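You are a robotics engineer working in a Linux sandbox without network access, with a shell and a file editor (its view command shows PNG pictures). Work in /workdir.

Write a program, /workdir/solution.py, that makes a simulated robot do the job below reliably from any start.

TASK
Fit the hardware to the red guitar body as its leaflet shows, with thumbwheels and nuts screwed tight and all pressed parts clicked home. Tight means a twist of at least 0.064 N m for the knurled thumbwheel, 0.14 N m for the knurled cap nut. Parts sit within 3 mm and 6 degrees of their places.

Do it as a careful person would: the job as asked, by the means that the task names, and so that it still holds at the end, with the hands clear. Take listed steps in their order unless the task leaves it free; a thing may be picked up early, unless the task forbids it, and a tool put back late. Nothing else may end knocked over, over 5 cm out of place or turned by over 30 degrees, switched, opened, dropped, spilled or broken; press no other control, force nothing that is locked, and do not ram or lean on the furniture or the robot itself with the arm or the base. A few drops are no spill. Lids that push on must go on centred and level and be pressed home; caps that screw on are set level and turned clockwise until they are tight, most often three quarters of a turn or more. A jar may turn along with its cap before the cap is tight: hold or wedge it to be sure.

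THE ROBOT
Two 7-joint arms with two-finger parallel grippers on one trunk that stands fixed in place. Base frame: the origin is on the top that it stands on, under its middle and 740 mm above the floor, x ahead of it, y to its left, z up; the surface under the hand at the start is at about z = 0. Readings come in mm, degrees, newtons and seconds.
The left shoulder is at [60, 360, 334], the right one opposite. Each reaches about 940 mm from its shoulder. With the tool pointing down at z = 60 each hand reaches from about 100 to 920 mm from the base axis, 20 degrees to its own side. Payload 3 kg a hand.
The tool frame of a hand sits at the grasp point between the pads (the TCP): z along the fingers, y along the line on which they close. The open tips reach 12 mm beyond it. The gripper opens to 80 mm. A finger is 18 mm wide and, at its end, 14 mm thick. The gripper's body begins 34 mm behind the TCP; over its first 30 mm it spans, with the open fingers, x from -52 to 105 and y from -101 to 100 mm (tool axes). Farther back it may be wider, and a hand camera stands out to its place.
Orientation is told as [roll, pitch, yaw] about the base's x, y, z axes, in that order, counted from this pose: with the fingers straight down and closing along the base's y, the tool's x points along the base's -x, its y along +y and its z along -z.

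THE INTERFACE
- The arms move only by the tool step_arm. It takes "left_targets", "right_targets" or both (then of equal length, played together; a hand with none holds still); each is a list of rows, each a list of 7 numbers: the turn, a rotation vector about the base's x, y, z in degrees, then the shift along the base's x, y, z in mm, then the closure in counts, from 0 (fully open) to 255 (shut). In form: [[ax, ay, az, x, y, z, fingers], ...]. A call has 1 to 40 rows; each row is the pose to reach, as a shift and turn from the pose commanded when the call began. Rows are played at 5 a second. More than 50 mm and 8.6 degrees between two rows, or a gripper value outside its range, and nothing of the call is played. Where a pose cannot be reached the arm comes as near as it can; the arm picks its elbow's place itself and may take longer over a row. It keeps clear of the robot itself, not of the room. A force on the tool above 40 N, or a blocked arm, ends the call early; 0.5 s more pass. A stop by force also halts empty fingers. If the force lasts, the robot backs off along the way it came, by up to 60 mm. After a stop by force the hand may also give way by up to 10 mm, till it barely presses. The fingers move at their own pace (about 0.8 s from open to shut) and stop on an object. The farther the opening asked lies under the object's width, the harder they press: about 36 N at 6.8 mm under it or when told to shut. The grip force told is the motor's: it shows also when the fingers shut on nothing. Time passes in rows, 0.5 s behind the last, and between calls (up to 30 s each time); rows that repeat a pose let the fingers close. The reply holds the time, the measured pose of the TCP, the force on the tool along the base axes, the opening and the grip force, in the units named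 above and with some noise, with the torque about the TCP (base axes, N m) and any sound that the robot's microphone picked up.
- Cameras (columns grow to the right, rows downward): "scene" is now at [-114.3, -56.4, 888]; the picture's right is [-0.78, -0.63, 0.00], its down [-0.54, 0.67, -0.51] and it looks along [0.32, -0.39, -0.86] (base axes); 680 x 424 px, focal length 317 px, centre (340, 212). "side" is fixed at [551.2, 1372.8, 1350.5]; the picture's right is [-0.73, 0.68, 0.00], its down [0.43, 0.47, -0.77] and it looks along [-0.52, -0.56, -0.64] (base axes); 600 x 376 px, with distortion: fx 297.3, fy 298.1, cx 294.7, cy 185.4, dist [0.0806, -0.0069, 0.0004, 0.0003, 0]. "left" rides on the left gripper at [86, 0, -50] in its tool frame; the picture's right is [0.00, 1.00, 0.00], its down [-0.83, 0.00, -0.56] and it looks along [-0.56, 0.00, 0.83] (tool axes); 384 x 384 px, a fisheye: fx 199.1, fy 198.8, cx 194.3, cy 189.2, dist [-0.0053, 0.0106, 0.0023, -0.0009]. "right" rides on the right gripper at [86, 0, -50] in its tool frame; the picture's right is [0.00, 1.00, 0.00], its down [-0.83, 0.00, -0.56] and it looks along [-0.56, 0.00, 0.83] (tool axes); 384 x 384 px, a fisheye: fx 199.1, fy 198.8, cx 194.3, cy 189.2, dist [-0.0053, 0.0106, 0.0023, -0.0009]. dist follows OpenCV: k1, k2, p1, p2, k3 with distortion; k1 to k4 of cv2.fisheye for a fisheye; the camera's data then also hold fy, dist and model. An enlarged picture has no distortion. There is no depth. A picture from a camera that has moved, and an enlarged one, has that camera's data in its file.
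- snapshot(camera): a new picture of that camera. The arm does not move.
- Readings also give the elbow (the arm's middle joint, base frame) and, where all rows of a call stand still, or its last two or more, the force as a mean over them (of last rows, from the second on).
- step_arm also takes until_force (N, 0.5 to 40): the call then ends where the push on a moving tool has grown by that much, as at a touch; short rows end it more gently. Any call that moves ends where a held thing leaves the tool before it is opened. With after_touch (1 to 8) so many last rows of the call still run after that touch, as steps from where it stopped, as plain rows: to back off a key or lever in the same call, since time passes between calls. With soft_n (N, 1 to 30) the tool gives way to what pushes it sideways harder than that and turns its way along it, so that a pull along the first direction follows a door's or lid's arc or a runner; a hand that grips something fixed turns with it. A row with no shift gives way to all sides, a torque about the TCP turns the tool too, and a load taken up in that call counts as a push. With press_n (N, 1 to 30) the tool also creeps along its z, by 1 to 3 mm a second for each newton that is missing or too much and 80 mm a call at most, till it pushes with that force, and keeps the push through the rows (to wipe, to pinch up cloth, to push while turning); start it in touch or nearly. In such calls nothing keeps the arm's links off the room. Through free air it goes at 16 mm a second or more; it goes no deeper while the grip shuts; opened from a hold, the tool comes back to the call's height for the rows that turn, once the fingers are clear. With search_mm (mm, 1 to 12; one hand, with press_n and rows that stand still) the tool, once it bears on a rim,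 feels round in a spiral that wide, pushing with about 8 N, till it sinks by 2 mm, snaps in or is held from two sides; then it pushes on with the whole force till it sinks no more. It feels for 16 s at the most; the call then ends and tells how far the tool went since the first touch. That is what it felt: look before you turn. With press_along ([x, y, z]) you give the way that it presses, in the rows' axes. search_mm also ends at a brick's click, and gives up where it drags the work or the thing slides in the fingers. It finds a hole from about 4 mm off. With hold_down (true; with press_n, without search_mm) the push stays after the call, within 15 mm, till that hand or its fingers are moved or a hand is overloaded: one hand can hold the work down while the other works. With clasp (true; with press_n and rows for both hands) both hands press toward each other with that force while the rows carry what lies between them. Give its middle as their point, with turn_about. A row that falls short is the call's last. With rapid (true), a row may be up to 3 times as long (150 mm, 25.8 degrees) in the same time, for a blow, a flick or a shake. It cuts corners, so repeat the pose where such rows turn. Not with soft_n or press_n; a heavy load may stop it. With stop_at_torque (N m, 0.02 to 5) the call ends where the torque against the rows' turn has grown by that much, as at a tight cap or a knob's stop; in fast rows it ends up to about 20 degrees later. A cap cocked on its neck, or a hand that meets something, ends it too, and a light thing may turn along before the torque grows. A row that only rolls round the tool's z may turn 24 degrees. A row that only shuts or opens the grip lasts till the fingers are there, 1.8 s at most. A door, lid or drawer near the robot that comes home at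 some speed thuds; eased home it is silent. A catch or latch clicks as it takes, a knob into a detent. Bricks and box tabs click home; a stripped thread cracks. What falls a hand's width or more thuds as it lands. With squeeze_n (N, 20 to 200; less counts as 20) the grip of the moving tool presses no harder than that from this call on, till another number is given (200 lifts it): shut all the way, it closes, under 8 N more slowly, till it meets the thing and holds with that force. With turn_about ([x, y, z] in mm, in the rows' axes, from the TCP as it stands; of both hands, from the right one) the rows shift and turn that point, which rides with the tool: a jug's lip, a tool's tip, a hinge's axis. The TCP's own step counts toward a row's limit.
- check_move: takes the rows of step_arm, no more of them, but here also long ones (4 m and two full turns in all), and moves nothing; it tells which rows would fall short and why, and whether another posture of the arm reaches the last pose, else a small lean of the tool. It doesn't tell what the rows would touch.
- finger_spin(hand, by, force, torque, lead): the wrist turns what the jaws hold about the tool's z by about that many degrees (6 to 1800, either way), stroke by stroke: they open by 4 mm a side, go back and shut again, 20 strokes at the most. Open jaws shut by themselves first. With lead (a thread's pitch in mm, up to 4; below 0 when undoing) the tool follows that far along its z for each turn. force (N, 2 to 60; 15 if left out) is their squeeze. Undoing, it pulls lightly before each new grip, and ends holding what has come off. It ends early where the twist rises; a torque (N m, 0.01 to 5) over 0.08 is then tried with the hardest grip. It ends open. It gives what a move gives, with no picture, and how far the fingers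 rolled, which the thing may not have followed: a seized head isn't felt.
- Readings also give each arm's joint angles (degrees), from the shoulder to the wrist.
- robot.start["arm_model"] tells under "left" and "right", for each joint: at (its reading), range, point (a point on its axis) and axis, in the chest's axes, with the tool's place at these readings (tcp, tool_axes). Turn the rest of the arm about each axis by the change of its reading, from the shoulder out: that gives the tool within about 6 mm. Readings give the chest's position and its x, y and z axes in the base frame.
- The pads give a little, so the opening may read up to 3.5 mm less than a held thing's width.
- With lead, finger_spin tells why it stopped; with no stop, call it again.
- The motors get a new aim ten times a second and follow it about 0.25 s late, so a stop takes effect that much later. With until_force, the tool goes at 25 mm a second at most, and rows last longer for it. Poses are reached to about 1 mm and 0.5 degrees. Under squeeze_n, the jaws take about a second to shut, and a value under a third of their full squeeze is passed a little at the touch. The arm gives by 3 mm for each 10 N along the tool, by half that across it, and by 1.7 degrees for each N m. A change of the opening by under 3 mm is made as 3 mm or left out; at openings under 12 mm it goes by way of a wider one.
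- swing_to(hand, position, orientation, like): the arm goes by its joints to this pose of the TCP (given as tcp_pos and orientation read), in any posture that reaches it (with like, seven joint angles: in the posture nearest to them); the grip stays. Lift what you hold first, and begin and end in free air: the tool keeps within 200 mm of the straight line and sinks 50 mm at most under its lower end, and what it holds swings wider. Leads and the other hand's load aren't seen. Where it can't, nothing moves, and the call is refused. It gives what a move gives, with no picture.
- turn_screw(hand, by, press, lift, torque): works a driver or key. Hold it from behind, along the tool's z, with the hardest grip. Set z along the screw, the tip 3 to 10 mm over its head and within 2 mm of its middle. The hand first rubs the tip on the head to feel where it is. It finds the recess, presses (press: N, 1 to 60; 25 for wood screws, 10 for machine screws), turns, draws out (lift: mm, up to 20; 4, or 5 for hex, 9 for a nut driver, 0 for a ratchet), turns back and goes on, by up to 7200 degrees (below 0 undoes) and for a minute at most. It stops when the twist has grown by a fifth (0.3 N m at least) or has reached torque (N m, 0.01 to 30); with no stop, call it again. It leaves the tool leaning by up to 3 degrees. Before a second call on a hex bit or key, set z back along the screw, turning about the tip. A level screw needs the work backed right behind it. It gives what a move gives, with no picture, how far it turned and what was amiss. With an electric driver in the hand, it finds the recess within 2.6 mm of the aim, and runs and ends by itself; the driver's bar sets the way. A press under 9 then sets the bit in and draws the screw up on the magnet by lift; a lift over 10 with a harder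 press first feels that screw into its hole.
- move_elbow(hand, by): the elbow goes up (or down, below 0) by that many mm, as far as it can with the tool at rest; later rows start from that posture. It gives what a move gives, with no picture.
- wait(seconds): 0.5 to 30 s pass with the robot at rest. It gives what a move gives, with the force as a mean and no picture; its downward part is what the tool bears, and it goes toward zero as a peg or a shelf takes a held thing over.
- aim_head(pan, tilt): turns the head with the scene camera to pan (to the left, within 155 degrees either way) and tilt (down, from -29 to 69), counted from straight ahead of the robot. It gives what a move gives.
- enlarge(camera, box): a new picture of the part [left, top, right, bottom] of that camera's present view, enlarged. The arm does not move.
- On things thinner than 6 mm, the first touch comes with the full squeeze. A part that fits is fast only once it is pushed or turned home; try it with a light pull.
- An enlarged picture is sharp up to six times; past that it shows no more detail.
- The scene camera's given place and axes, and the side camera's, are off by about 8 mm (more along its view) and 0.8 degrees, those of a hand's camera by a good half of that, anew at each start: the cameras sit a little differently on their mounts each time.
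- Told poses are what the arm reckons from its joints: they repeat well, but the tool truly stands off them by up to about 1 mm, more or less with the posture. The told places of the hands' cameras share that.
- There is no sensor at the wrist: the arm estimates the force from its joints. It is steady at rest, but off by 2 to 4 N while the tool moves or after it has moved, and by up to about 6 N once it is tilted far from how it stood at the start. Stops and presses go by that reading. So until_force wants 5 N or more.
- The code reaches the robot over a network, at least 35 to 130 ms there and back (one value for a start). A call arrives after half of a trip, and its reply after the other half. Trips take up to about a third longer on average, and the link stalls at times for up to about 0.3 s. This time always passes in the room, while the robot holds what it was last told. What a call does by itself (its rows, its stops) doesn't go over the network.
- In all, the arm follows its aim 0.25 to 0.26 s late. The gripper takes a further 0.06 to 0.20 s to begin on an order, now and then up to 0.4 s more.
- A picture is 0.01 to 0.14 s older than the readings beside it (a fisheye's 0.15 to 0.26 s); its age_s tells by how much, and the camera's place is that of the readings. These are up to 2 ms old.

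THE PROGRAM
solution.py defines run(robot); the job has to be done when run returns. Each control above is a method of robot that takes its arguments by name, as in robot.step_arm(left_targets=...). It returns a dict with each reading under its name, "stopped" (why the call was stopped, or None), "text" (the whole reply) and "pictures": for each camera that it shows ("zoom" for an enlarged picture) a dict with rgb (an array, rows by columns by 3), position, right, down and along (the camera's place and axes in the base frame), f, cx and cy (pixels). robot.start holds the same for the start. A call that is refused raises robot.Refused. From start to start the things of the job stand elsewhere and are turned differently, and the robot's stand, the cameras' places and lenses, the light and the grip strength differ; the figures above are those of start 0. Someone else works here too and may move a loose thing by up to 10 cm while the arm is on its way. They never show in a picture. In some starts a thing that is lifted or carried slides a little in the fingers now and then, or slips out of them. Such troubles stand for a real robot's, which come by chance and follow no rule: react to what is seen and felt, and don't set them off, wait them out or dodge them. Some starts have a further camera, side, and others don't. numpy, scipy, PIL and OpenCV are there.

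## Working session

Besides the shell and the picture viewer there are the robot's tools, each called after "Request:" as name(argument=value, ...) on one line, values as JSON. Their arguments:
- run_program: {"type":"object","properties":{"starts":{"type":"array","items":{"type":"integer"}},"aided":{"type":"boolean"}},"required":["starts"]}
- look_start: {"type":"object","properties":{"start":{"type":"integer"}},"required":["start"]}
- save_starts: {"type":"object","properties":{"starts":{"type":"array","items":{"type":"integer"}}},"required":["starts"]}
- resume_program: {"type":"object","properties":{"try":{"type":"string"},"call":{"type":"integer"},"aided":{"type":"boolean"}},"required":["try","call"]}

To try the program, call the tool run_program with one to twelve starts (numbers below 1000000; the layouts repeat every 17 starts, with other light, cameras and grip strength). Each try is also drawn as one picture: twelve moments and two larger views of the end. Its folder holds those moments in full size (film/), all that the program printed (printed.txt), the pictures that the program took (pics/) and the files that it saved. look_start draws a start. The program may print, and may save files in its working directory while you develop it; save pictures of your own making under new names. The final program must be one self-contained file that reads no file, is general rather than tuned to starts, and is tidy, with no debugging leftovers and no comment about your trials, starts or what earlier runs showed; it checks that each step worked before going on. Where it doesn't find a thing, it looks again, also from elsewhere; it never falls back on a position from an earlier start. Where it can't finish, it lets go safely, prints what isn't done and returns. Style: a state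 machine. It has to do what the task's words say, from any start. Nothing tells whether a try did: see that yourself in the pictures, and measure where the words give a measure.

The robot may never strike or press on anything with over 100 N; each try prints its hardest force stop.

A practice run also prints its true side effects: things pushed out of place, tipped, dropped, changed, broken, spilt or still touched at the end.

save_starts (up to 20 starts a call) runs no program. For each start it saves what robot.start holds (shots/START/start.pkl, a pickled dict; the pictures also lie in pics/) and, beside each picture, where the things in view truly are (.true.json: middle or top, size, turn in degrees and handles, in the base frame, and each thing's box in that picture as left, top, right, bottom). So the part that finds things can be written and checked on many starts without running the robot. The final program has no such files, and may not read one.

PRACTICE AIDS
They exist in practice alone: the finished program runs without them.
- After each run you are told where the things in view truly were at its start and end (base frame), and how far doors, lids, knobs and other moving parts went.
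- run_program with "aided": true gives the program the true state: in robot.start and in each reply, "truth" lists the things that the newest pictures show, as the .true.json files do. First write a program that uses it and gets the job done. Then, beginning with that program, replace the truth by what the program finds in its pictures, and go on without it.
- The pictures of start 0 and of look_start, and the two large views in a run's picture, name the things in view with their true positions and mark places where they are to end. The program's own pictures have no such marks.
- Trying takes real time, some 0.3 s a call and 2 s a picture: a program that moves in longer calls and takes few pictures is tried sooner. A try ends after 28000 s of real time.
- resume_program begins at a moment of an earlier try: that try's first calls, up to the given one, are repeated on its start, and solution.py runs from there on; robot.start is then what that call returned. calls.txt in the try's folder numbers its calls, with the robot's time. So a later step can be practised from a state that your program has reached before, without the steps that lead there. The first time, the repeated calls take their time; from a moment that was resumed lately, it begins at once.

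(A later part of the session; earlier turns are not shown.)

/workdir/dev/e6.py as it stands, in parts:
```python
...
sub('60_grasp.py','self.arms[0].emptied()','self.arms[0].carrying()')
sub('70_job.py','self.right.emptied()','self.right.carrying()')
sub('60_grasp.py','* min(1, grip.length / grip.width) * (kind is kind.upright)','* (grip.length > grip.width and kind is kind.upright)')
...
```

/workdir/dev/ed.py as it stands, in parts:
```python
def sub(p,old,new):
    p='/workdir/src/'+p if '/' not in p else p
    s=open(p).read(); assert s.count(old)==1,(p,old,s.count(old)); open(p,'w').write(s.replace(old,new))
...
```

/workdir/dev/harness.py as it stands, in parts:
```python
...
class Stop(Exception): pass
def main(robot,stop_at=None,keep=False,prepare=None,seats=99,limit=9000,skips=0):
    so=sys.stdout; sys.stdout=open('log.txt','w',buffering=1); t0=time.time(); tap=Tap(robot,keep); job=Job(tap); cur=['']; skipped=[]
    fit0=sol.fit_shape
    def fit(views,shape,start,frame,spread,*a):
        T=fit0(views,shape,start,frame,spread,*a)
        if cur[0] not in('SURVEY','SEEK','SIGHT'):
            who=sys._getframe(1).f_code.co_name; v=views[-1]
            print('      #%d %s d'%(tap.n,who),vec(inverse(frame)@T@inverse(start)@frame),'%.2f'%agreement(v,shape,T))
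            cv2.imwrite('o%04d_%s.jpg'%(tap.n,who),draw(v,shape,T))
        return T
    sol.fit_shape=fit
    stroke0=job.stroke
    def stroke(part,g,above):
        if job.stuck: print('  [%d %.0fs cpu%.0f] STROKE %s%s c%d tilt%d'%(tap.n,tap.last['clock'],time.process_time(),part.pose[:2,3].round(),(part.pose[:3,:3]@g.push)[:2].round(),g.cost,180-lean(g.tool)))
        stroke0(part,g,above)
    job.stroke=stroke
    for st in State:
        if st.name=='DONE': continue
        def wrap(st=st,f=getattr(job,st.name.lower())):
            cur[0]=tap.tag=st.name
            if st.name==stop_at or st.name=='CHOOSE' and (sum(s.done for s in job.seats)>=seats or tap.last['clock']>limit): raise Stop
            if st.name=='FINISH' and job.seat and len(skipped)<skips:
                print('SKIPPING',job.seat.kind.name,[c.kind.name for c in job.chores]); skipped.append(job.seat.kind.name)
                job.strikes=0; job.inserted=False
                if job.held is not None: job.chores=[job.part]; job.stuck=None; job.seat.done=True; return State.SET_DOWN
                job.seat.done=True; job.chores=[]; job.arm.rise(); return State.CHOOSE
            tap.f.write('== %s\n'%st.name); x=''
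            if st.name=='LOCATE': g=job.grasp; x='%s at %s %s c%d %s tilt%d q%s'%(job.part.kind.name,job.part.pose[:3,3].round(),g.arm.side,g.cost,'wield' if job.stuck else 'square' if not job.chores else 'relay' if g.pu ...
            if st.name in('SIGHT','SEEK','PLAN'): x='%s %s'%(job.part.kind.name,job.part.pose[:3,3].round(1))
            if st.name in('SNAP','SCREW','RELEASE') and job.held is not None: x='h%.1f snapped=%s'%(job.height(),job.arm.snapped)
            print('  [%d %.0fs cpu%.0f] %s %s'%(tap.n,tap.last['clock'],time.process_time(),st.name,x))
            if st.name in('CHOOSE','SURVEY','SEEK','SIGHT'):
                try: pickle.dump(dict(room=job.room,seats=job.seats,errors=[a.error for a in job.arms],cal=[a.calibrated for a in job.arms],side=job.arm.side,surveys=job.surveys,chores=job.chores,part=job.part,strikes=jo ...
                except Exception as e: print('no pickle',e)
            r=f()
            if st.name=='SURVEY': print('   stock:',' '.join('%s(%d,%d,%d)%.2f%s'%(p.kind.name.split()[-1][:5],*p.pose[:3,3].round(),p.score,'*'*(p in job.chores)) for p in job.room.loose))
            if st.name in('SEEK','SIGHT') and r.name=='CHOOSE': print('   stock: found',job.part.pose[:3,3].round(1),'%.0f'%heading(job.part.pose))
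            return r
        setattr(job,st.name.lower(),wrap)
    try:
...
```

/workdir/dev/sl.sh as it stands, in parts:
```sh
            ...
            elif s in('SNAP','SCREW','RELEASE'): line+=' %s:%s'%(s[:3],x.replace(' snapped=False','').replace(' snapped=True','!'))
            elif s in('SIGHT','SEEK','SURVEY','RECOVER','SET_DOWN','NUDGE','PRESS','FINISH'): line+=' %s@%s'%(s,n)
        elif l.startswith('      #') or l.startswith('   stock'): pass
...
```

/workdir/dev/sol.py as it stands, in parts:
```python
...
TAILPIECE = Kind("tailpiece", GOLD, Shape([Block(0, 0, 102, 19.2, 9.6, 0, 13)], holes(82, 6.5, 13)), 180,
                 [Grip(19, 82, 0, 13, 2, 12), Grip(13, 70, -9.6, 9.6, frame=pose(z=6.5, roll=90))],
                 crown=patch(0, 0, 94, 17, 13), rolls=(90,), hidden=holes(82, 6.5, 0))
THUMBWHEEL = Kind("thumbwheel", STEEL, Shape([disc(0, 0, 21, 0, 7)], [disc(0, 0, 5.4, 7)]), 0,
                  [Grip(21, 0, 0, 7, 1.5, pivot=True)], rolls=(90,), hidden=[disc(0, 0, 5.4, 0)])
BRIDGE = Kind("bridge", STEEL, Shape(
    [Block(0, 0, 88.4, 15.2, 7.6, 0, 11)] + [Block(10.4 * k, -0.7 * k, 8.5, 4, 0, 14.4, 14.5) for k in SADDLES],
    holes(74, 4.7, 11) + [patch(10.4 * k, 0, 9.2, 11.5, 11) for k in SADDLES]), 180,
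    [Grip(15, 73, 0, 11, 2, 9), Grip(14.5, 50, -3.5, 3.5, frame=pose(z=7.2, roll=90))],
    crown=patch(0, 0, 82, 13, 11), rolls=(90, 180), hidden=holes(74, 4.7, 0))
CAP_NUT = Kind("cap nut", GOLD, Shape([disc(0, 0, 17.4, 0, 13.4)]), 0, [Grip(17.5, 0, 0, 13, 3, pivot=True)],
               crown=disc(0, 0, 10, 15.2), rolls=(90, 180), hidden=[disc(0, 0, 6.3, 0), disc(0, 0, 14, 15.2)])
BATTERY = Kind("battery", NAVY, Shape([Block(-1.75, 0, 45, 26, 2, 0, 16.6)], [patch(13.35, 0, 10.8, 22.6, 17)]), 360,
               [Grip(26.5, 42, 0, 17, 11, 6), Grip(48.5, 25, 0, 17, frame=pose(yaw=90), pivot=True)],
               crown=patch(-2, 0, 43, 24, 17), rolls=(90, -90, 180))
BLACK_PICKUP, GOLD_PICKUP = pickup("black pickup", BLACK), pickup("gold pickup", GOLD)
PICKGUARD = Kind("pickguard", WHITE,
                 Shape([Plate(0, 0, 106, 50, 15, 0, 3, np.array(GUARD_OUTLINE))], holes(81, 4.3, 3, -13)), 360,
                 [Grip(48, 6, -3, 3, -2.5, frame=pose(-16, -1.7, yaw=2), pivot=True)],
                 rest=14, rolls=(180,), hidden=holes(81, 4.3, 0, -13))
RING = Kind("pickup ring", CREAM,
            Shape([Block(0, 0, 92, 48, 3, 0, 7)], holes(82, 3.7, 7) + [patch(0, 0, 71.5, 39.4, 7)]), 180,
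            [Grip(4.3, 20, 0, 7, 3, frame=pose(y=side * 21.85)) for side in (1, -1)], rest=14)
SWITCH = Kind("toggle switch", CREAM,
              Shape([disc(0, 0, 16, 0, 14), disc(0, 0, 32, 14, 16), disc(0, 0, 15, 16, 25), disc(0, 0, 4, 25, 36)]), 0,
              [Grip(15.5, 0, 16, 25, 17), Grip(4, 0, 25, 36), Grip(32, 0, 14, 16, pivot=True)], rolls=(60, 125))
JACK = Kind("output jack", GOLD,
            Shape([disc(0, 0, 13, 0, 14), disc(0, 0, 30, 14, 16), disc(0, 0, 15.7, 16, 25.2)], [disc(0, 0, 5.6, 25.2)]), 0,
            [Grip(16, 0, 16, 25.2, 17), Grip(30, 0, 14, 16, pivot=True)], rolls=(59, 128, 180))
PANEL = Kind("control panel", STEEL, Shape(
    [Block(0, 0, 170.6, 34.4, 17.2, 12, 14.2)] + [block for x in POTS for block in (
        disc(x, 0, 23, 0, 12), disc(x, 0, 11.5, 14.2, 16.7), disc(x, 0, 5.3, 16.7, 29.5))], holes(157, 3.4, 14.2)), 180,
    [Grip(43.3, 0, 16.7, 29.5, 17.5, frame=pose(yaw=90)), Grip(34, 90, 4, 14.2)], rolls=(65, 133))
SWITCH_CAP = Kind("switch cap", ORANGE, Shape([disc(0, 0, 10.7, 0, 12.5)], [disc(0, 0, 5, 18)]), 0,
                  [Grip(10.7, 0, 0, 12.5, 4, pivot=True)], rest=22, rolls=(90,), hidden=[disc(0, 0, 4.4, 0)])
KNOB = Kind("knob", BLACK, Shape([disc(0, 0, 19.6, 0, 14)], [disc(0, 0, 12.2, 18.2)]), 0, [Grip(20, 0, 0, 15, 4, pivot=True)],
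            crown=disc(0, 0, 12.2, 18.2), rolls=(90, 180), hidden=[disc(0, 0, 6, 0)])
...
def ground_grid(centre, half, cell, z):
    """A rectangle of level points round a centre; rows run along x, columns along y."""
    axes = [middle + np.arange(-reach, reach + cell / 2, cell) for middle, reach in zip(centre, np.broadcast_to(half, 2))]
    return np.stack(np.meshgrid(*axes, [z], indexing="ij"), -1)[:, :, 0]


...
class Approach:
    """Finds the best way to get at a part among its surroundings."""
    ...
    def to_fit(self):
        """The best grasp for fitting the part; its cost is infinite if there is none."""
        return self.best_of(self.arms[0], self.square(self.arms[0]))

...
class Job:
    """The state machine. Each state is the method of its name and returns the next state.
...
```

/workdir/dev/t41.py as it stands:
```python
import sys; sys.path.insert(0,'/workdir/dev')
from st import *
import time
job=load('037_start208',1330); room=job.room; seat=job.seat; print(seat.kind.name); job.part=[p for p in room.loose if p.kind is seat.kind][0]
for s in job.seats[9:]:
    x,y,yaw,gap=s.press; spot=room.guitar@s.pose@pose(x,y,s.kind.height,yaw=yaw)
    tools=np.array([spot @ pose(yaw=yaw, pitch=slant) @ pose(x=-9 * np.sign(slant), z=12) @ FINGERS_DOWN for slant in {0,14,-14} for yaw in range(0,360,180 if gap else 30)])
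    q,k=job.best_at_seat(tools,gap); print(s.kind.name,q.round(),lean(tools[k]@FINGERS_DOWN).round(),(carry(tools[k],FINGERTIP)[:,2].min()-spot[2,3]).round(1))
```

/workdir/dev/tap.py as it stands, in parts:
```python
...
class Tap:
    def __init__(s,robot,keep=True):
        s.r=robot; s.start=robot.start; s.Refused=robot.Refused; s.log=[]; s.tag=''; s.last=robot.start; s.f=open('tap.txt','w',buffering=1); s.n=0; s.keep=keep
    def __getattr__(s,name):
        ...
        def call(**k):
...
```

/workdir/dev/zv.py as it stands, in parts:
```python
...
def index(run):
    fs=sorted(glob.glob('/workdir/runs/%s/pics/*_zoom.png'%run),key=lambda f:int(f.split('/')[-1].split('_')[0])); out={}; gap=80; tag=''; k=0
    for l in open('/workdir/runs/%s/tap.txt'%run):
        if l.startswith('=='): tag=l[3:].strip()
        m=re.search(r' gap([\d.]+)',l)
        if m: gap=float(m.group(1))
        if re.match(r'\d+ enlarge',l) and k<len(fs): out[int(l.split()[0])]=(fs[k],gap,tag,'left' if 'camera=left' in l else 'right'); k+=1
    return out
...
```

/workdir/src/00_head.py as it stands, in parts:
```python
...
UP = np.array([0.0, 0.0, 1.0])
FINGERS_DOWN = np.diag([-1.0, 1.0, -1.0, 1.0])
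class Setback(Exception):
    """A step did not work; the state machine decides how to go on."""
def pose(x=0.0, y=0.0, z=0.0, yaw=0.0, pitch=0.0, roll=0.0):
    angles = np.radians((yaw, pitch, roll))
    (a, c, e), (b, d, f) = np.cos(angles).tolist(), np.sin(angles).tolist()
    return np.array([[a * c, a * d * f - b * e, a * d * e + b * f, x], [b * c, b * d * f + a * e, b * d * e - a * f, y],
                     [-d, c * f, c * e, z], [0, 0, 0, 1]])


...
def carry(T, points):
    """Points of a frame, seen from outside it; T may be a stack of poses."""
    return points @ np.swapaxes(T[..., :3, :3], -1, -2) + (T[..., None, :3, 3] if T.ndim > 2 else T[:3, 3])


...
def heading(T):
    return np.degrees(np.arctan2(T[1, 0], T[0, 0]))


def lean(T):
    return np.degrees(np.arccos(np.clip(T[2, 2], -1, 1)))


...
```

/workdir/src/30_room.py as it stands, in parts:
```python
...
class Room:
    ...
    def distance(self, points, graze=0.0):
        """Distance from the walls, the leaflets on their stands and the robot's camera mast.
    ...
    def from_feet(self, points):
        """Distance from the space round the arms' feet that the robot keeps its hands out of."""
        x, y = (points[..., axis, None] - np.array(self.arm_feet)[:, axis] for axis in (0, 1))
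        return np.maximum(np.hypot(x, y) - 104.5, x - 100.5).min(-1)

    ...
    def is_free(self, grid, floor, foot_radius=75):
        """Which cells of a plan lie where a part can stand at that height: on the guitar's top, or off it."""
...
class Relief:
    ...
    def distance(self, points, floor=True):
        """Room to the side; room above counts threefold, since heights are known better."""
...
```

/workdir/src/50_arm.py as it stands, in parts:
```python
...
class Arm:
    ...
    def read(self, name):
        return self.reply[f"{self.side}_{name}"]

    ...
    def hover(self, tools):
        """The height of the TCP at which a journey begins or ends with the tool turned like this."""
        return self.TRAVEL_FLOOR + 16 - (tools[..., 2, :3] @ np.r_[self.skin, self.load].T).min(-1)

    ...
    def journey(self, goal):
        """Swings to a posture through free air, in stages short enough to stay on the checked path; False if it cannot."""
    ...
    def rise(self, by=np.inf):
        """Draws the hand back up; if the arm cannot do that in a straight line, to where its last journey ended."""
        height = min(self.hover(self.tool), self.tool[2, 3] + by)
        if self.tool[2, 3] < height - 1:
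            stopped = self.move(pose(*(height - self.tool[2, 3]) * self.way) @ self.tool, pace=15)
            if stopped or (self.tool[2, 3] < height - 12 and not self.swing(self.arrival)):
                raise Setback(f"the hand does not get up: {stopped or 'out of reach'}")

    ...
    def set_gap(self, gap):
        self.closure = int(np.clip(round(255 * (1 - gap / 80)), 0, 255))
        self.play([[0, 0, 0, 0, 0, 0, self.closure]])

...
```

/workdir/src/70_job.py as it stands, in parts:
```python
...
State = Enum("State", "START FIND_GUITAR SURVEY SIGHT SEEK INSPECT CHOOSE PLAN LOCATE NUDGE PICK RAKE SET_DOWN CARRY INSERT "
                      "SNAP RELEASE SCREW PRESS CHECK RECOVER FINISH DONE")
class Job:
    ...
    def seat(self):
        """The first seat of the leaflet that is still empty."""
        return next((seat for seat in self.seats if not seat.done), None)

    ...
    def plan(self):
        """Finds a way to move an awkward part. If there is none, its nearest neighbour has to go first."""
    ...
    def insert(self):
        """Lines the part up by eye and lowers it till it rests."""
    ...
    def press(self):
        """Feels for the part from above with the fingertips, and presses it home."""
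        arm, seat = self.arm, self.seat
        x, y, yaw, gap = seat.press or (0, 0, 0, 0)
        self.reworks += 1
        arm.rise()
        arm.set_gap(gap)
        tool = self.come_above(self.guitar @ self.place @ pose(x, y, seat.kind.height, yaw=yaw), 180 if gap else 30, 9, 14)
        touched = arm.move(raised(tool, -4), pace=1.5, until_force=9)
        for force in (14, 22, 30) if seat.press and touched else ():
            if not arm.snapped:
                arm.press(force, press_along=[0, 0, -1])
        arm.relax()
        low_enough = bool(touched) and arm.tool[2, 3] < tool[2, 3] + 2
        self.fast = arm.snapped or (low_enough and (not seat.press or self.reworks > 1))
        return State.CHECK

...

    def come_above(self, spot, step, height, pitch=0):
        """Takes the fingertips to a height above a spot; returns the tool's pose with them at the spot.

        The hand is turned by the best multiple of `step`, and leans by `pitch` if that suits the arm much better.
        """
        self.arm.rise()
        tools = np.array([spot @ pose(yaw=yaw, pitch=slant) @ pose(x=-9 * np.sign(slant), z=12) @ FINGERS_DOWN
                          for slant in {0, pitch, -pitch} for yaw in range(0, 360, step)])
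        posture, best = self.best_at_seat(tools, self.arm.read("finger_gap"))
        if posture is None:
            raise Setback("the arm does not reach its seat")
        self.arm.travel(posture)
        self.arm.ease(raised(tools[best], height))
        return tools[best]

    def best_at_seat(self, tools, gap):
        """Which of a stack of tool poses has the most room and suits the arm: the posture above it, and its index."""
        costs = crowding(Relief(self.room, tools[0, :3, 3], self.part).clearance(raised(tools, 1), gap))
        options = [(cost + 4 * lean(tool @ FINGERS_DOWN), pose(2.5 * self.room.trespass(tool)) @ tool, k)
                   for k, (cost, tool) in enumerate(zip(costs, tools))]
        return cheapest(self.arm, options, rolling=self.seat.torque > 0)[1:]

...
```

```bash
cd /workdir && cat > dev/e7.py <<'EOF'
import sys; sys.path.insert(0,'/workdir/dev')
from ed import *
sub('70_job.py','''        tool = self.come_above(self.guitar @ self.place @ pose(x, y, seat.kind.height, yaw=yaw), 180 if gap else 30, 9, 14)
''','''        spot = self.guitar @ self.place @ pose(x, y, seat.kind.height, yaw=yaw)
        tool = self.come_above(spot, 180 if gap else 30, 9, (25, -25) if self.reworks == 2 and seat.press else (0, 12, -12))
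''')
sub('70_job.py','''    def come_above(self, spot, step, height, pitch=0):''','''    def come_above(self, spot, step, height, pitches=(0,)):''')
sub('70_job.py','''        The hand is turned by the best multiple of `step`, and leans by `pitch` if that suits the arm much better.
''','''        The hand is turned by the best multiple of `step`, and leans by the best of the `pitches`.
''')
sub('70_job.py','''pitch=slant) @ pose(x=-9 * np.sign(slant), z=12) @ FINGERS_DOWN
                          for slant in {0, pitch, -pitch} for''','''pitch=pitch) @ pose(x=-9 * np.sign(pitch), z=12) @ FINGERS_DOWN
                          for pitch in pitches for''')
sub('70_job.py','cost + 4 * lean(tool @ FINGERS_DOWN)','cost + 3 * lean(tool @ FINGERS_DOWN)')
H='/workdir/dev/harness.py'
sub(H,"seats=99,limit=9000,skips=0):","seats=99,limit=9000,skips=0,drops=None,only=None):")
sub(H,"if cur[0] not in('SURVEY','SEEK','SIGHT'):","if cur[0] not in('SURVEY','SEEK','SIGHT','INSPECT'):")
sub(H,"""    for st in State:
""","""    test=dict(part=None,due=False); rng=np.random.default_rng(N)
    def truth(kind):
        key=kind.name.split()[-1] if 'pickup' not in kind.name.split()[-1] else kind.name
        t=tap.truth or []; t=t['things'] if isinstance(t,dict) else t
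        return ' '.join('%s y%s t%s'%([round(v) for v in x['centre']],x['yaw'],x['tilt']) for x in t if key in x['name'] and (key!='switch' or 'cap' not in x['name']) and (kind.name!='switch cap' or 'nut' not in x['name']))
    def drop():
        arm=job.arm; test['due']=False
        for _ in range(200):
            p=carry(job.room.guitar,np.array([rng.uniform(-230,120),rng.uniform(-330,330),0]))
            on=job.room.is_free(ground_grid(p[:2],2,2,0),50).all()
            if job.room.from_feet(p)<60 or job.room.distance(p+60*UP)<40: continue
            T=pose(p[0],p[1],0,yaw=rng.uniform(0,360),pitch=rng.choice([-1,1])*rng.uniform(30,55))@FINGERS_DOWN
            T[2,3]=arm.hover(T)+2
            q,c=arm.plan(T)
            if c<150 and arm.journey(q): break
        print('DROP %s at %s guitar=%s tilt%d'%(job.part.kind.name,arm.tool[:3,3].round(),on,180-lean(arm.tool)))
        job.chores=[]; arm.set_gap(80); arm.call('wait',seconds=1.0); tap.f.write('   text: %s\\n'%arm.reply['text'][-100:].replace('\\n',' / '))
        raise Setback('it has slipped out of the fingers')
    def next_test():
        while drops:
            kind=drops.pop(0)
            opts=[(Approach(job.arms,job.room,p,job.random).to_fit().cost,k,p) for k,p in enumerate(job.room.loose) if p.kind is kind]
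            if opts and min(opts)[0]<350:
                p=min(opts)[2]; p.tries=0; job.chores=[p]; job.strikes=0; test.update(part=p,due=True); print('TEST',kind.name); return
            print('TEST skipped',kind.name)
        raise Stop
    for st in State:
""")
sub(H,"""            if st.name==stop_at or st.name=='CHOOSE' and (sum(s.done for s in job.seats)>=seats or tap.last['clock']>limit): raise Stop
""","""            if drops is not None and st.name=='FINISH': print('GIVEN UP'); job.chores=[]; job.strikes=0; job.arm.rise(); return State.CHOOSE
            if drops is not None and st.name=='CHOOSE' and not [c for c in job.chores if c.tries<=10] and sum(s.done for s in job.seats)>=seats:
                if tap.last['clock']>limit-120: raise Stop
                next_test()
            if st.name=='SET_DOWN' and test['due'] and job.part is test['part']: drop()
            if st.name==stop_at or st.name=='CHOOSE' and (drops is None and sum(s.done for s in job.seats)>=seats or tap.last['clock']>limit): raise Stop
""")
sub(H,"if st.name in('SIGHT','SEEK','PLAN'): x='%s %s'%(job.part.kind.name,job.part.pose[:3,3].round(1))","if st.name in('SIGHT','SEEK','PLAN','INSPECT'): x='%s %s lie%.0f'%(job.part.kind.name,job.part.pose[:3,3].round(1),lean(job.part.kind.lie))")
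sub(H,"if st.name in('CHOOSE','SURVEY','SEEK','SIGHT'):\n                try","if st.name in('CHOOSE','SURVEY','SEEK','SIGHT','INSPECT'):\n                try")
sub(H,"""            return r
""","""            if st.name=='SURVEY' and only and job.surveys==1: job.chores=[c for c in job.chores if only(c)]
            if st.name=='INSPECT': p=job.part; print('INSPECTED %s %s yaw%.0f lie%.0f -> %s | %s'%(p.kind.name,carry(p.pose,p.kind.height/2*UP).round(),heading(p.pose),lean(p.kind.lie),r.name,truth(p.kind)))
            return r
""")
T='/workdir/dev/tap.py'
sub(T,"s.n=0; s.keep=keep","s.n=0; s.keep=keep; s.truth=None")
sub(T,"            s.n+=1\n","            s.n+=1\n            if name=='enlarge': s.truth=r.get('truth')\n")
sub('/workdir/dev/sl.sh',"'SIGHT','SEEK','SURVEY','RECOVER'","'SIGHT','SEEK','INSPECT','SURVEY','RECOVER'")
EOF
python3 dev/e7.py && python3 dev/build.py && python3 dev/t41.py | head -4; cat dev/build.py; cat dev/t21.py; grep -n "lean" src/00_head.py -A3 | head -20
```

```text
pickguard
pickguard [-84.  10.  91. 159. 154. -24.  31.] 0.0 0.0
pickup ring [ -2.   8.   3. 150. 145. -26. -57.] 14.0 -0.0
pickup ring [  51.   12.  -58.  149. -157.  -26.   63.] 0.0 0.0
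import glob
open('/workdir/dev/sol.py','w').write(''.join(open(f).read() for f in sorted(glob.glob('/workdir/src/*.py'))))
# raking of the hard parts, offline
import sys; sys.path.insert(0,"/workdir/dev")
from t20 import *
for n in map(int,sys.argv[1:]):
    job=load_job(n); room=job.room; R=job.right; k=0
    chores=[part for kind in job.wanted for part in room.loose if part.kind is kind and job.will_be_awkward(part)]
    rake=[p for p in room.parts if p.kind is TAILPIECE][0]
    for p in chores:
        R.load=np.zeros((0,3)); R.hover=140
        g=Approach(job.arms,room,p,job.random).to_move()
        if g.cost>450:
            t0=time.time(); w=Approach(job.arms,room,rake,job.random).to_wield(); out=[describe(p,g),'wield c%.0f'%w.cost]
            held=inverse(make_grasp(TAILPIECE.grips[0],0,36,1,pitch=52).tool); R.load=carry(held,TAILPIECE.skin(8)); R.hover=185
            for it in range(9):
                A=Approach(job.arms,room,p,job.random)
                if A.is_within_grasp(): out.append('FREE (%d,%d)'%tuple(p.pose[:2,3])); break
                s=A.to_rake(rake,held)
                if not np.isfinite(s.cost): out.append('NONE (%d,%d)'%tuple(p.pose[:2,3])); break
                T=p.pose@s.tool; out.append('%d c%d t%d/%d cl%.1f'%(np.linalg.norm(s.push),s.cost,180-lean(s.tool),np.degrees(np.arcsin(abs((T@held)[2,0]))),A.relief.clearance(T[None],s.gap,p,R.load)[0]))
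                im=top(room,p,s,label='%d %s'%(n,out[-1]),load=R.load); cv2.imwrite('pics/rake_%02d_%d.png'%(n,k),im); k+=1
                p.pose=p.pose@pose(*s.push*(1-3/np.linalg.norm(s.push)))
            print(n,'%.0fs'%(time.time()-t0),'; '.join(out),flush=True)
        if p is not rake: room.parts.remove(p)
57:def lean(T):
58-    return np.degrees(np.arccos(np.clip(T[2, 2], -1, 1)))
59-
60-
```

```bash
cd /workdir && cat > solution.py <<'EOF'
import sys; sys.path.insert(0,'/workdir/dev')
from harness import *
Job.PATIENCE=14
ALL=[KNOB,JACK,TAILPIECE,BATTERY,RING,SWITCH_CAP,PANEL,CAP_NUT,SWITCH,BRIDGE,BLACK_PICKUP,PICKGUARD,THUMBWHEEL,GOLD_PICKUP]
ORDER=[308,309,311,313,314,316,317,319,320,310,312,322]
def run(robot):
    k=ORDER.index(N); drops=[ALL[(5*k+j)%14] for j in range(12)]
    only=lambda p: False; prepare=None; seats=0
    if N==310:
        def prepare(job):
            f=job.survey
            def survey():
                r=f()
                for s in job.seats[:9]: s.done=True
                return r
            job.survey=survey
        seats=10
    if N==312: only=lambda p: p.kind is CAP_NUT
    if N==322: only=lambda p: p.kind is KNOB
    main(robot,limit=1500,drops=drops,only=only,prepare=prepare,seats=seats)
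EOF
python3 -c "import ast;ast.parse(open('dev/harness.py').read())"; cat dev/fake.py | head -40
```

```text
# kinematic stand-in for planning tests
import pickle,numpy as np
from sol import *
class Fake:
    class Refused(Exception): pass
    def __init__(s,n):
        s.start=pickle.load(open(f'/workdir/shots/{n}/start.pkl','rb')); s.st=dict(s.start); s.n=0
    def swing_to(s,hand,position,orientation,like):
        s.st=dict(s.st); s.st[hand+'_tcp_pos']=position; s.st[hand+'_orientation']=orientation; s.st[hand+'_joint angles']=like; s.n+=1
        return s.st
def arms(r):
    room=Room(); R=Arm(r,'right',room); L=Arm(r,'left',room); R.other=L; L.other=R
    return room,R,L
```

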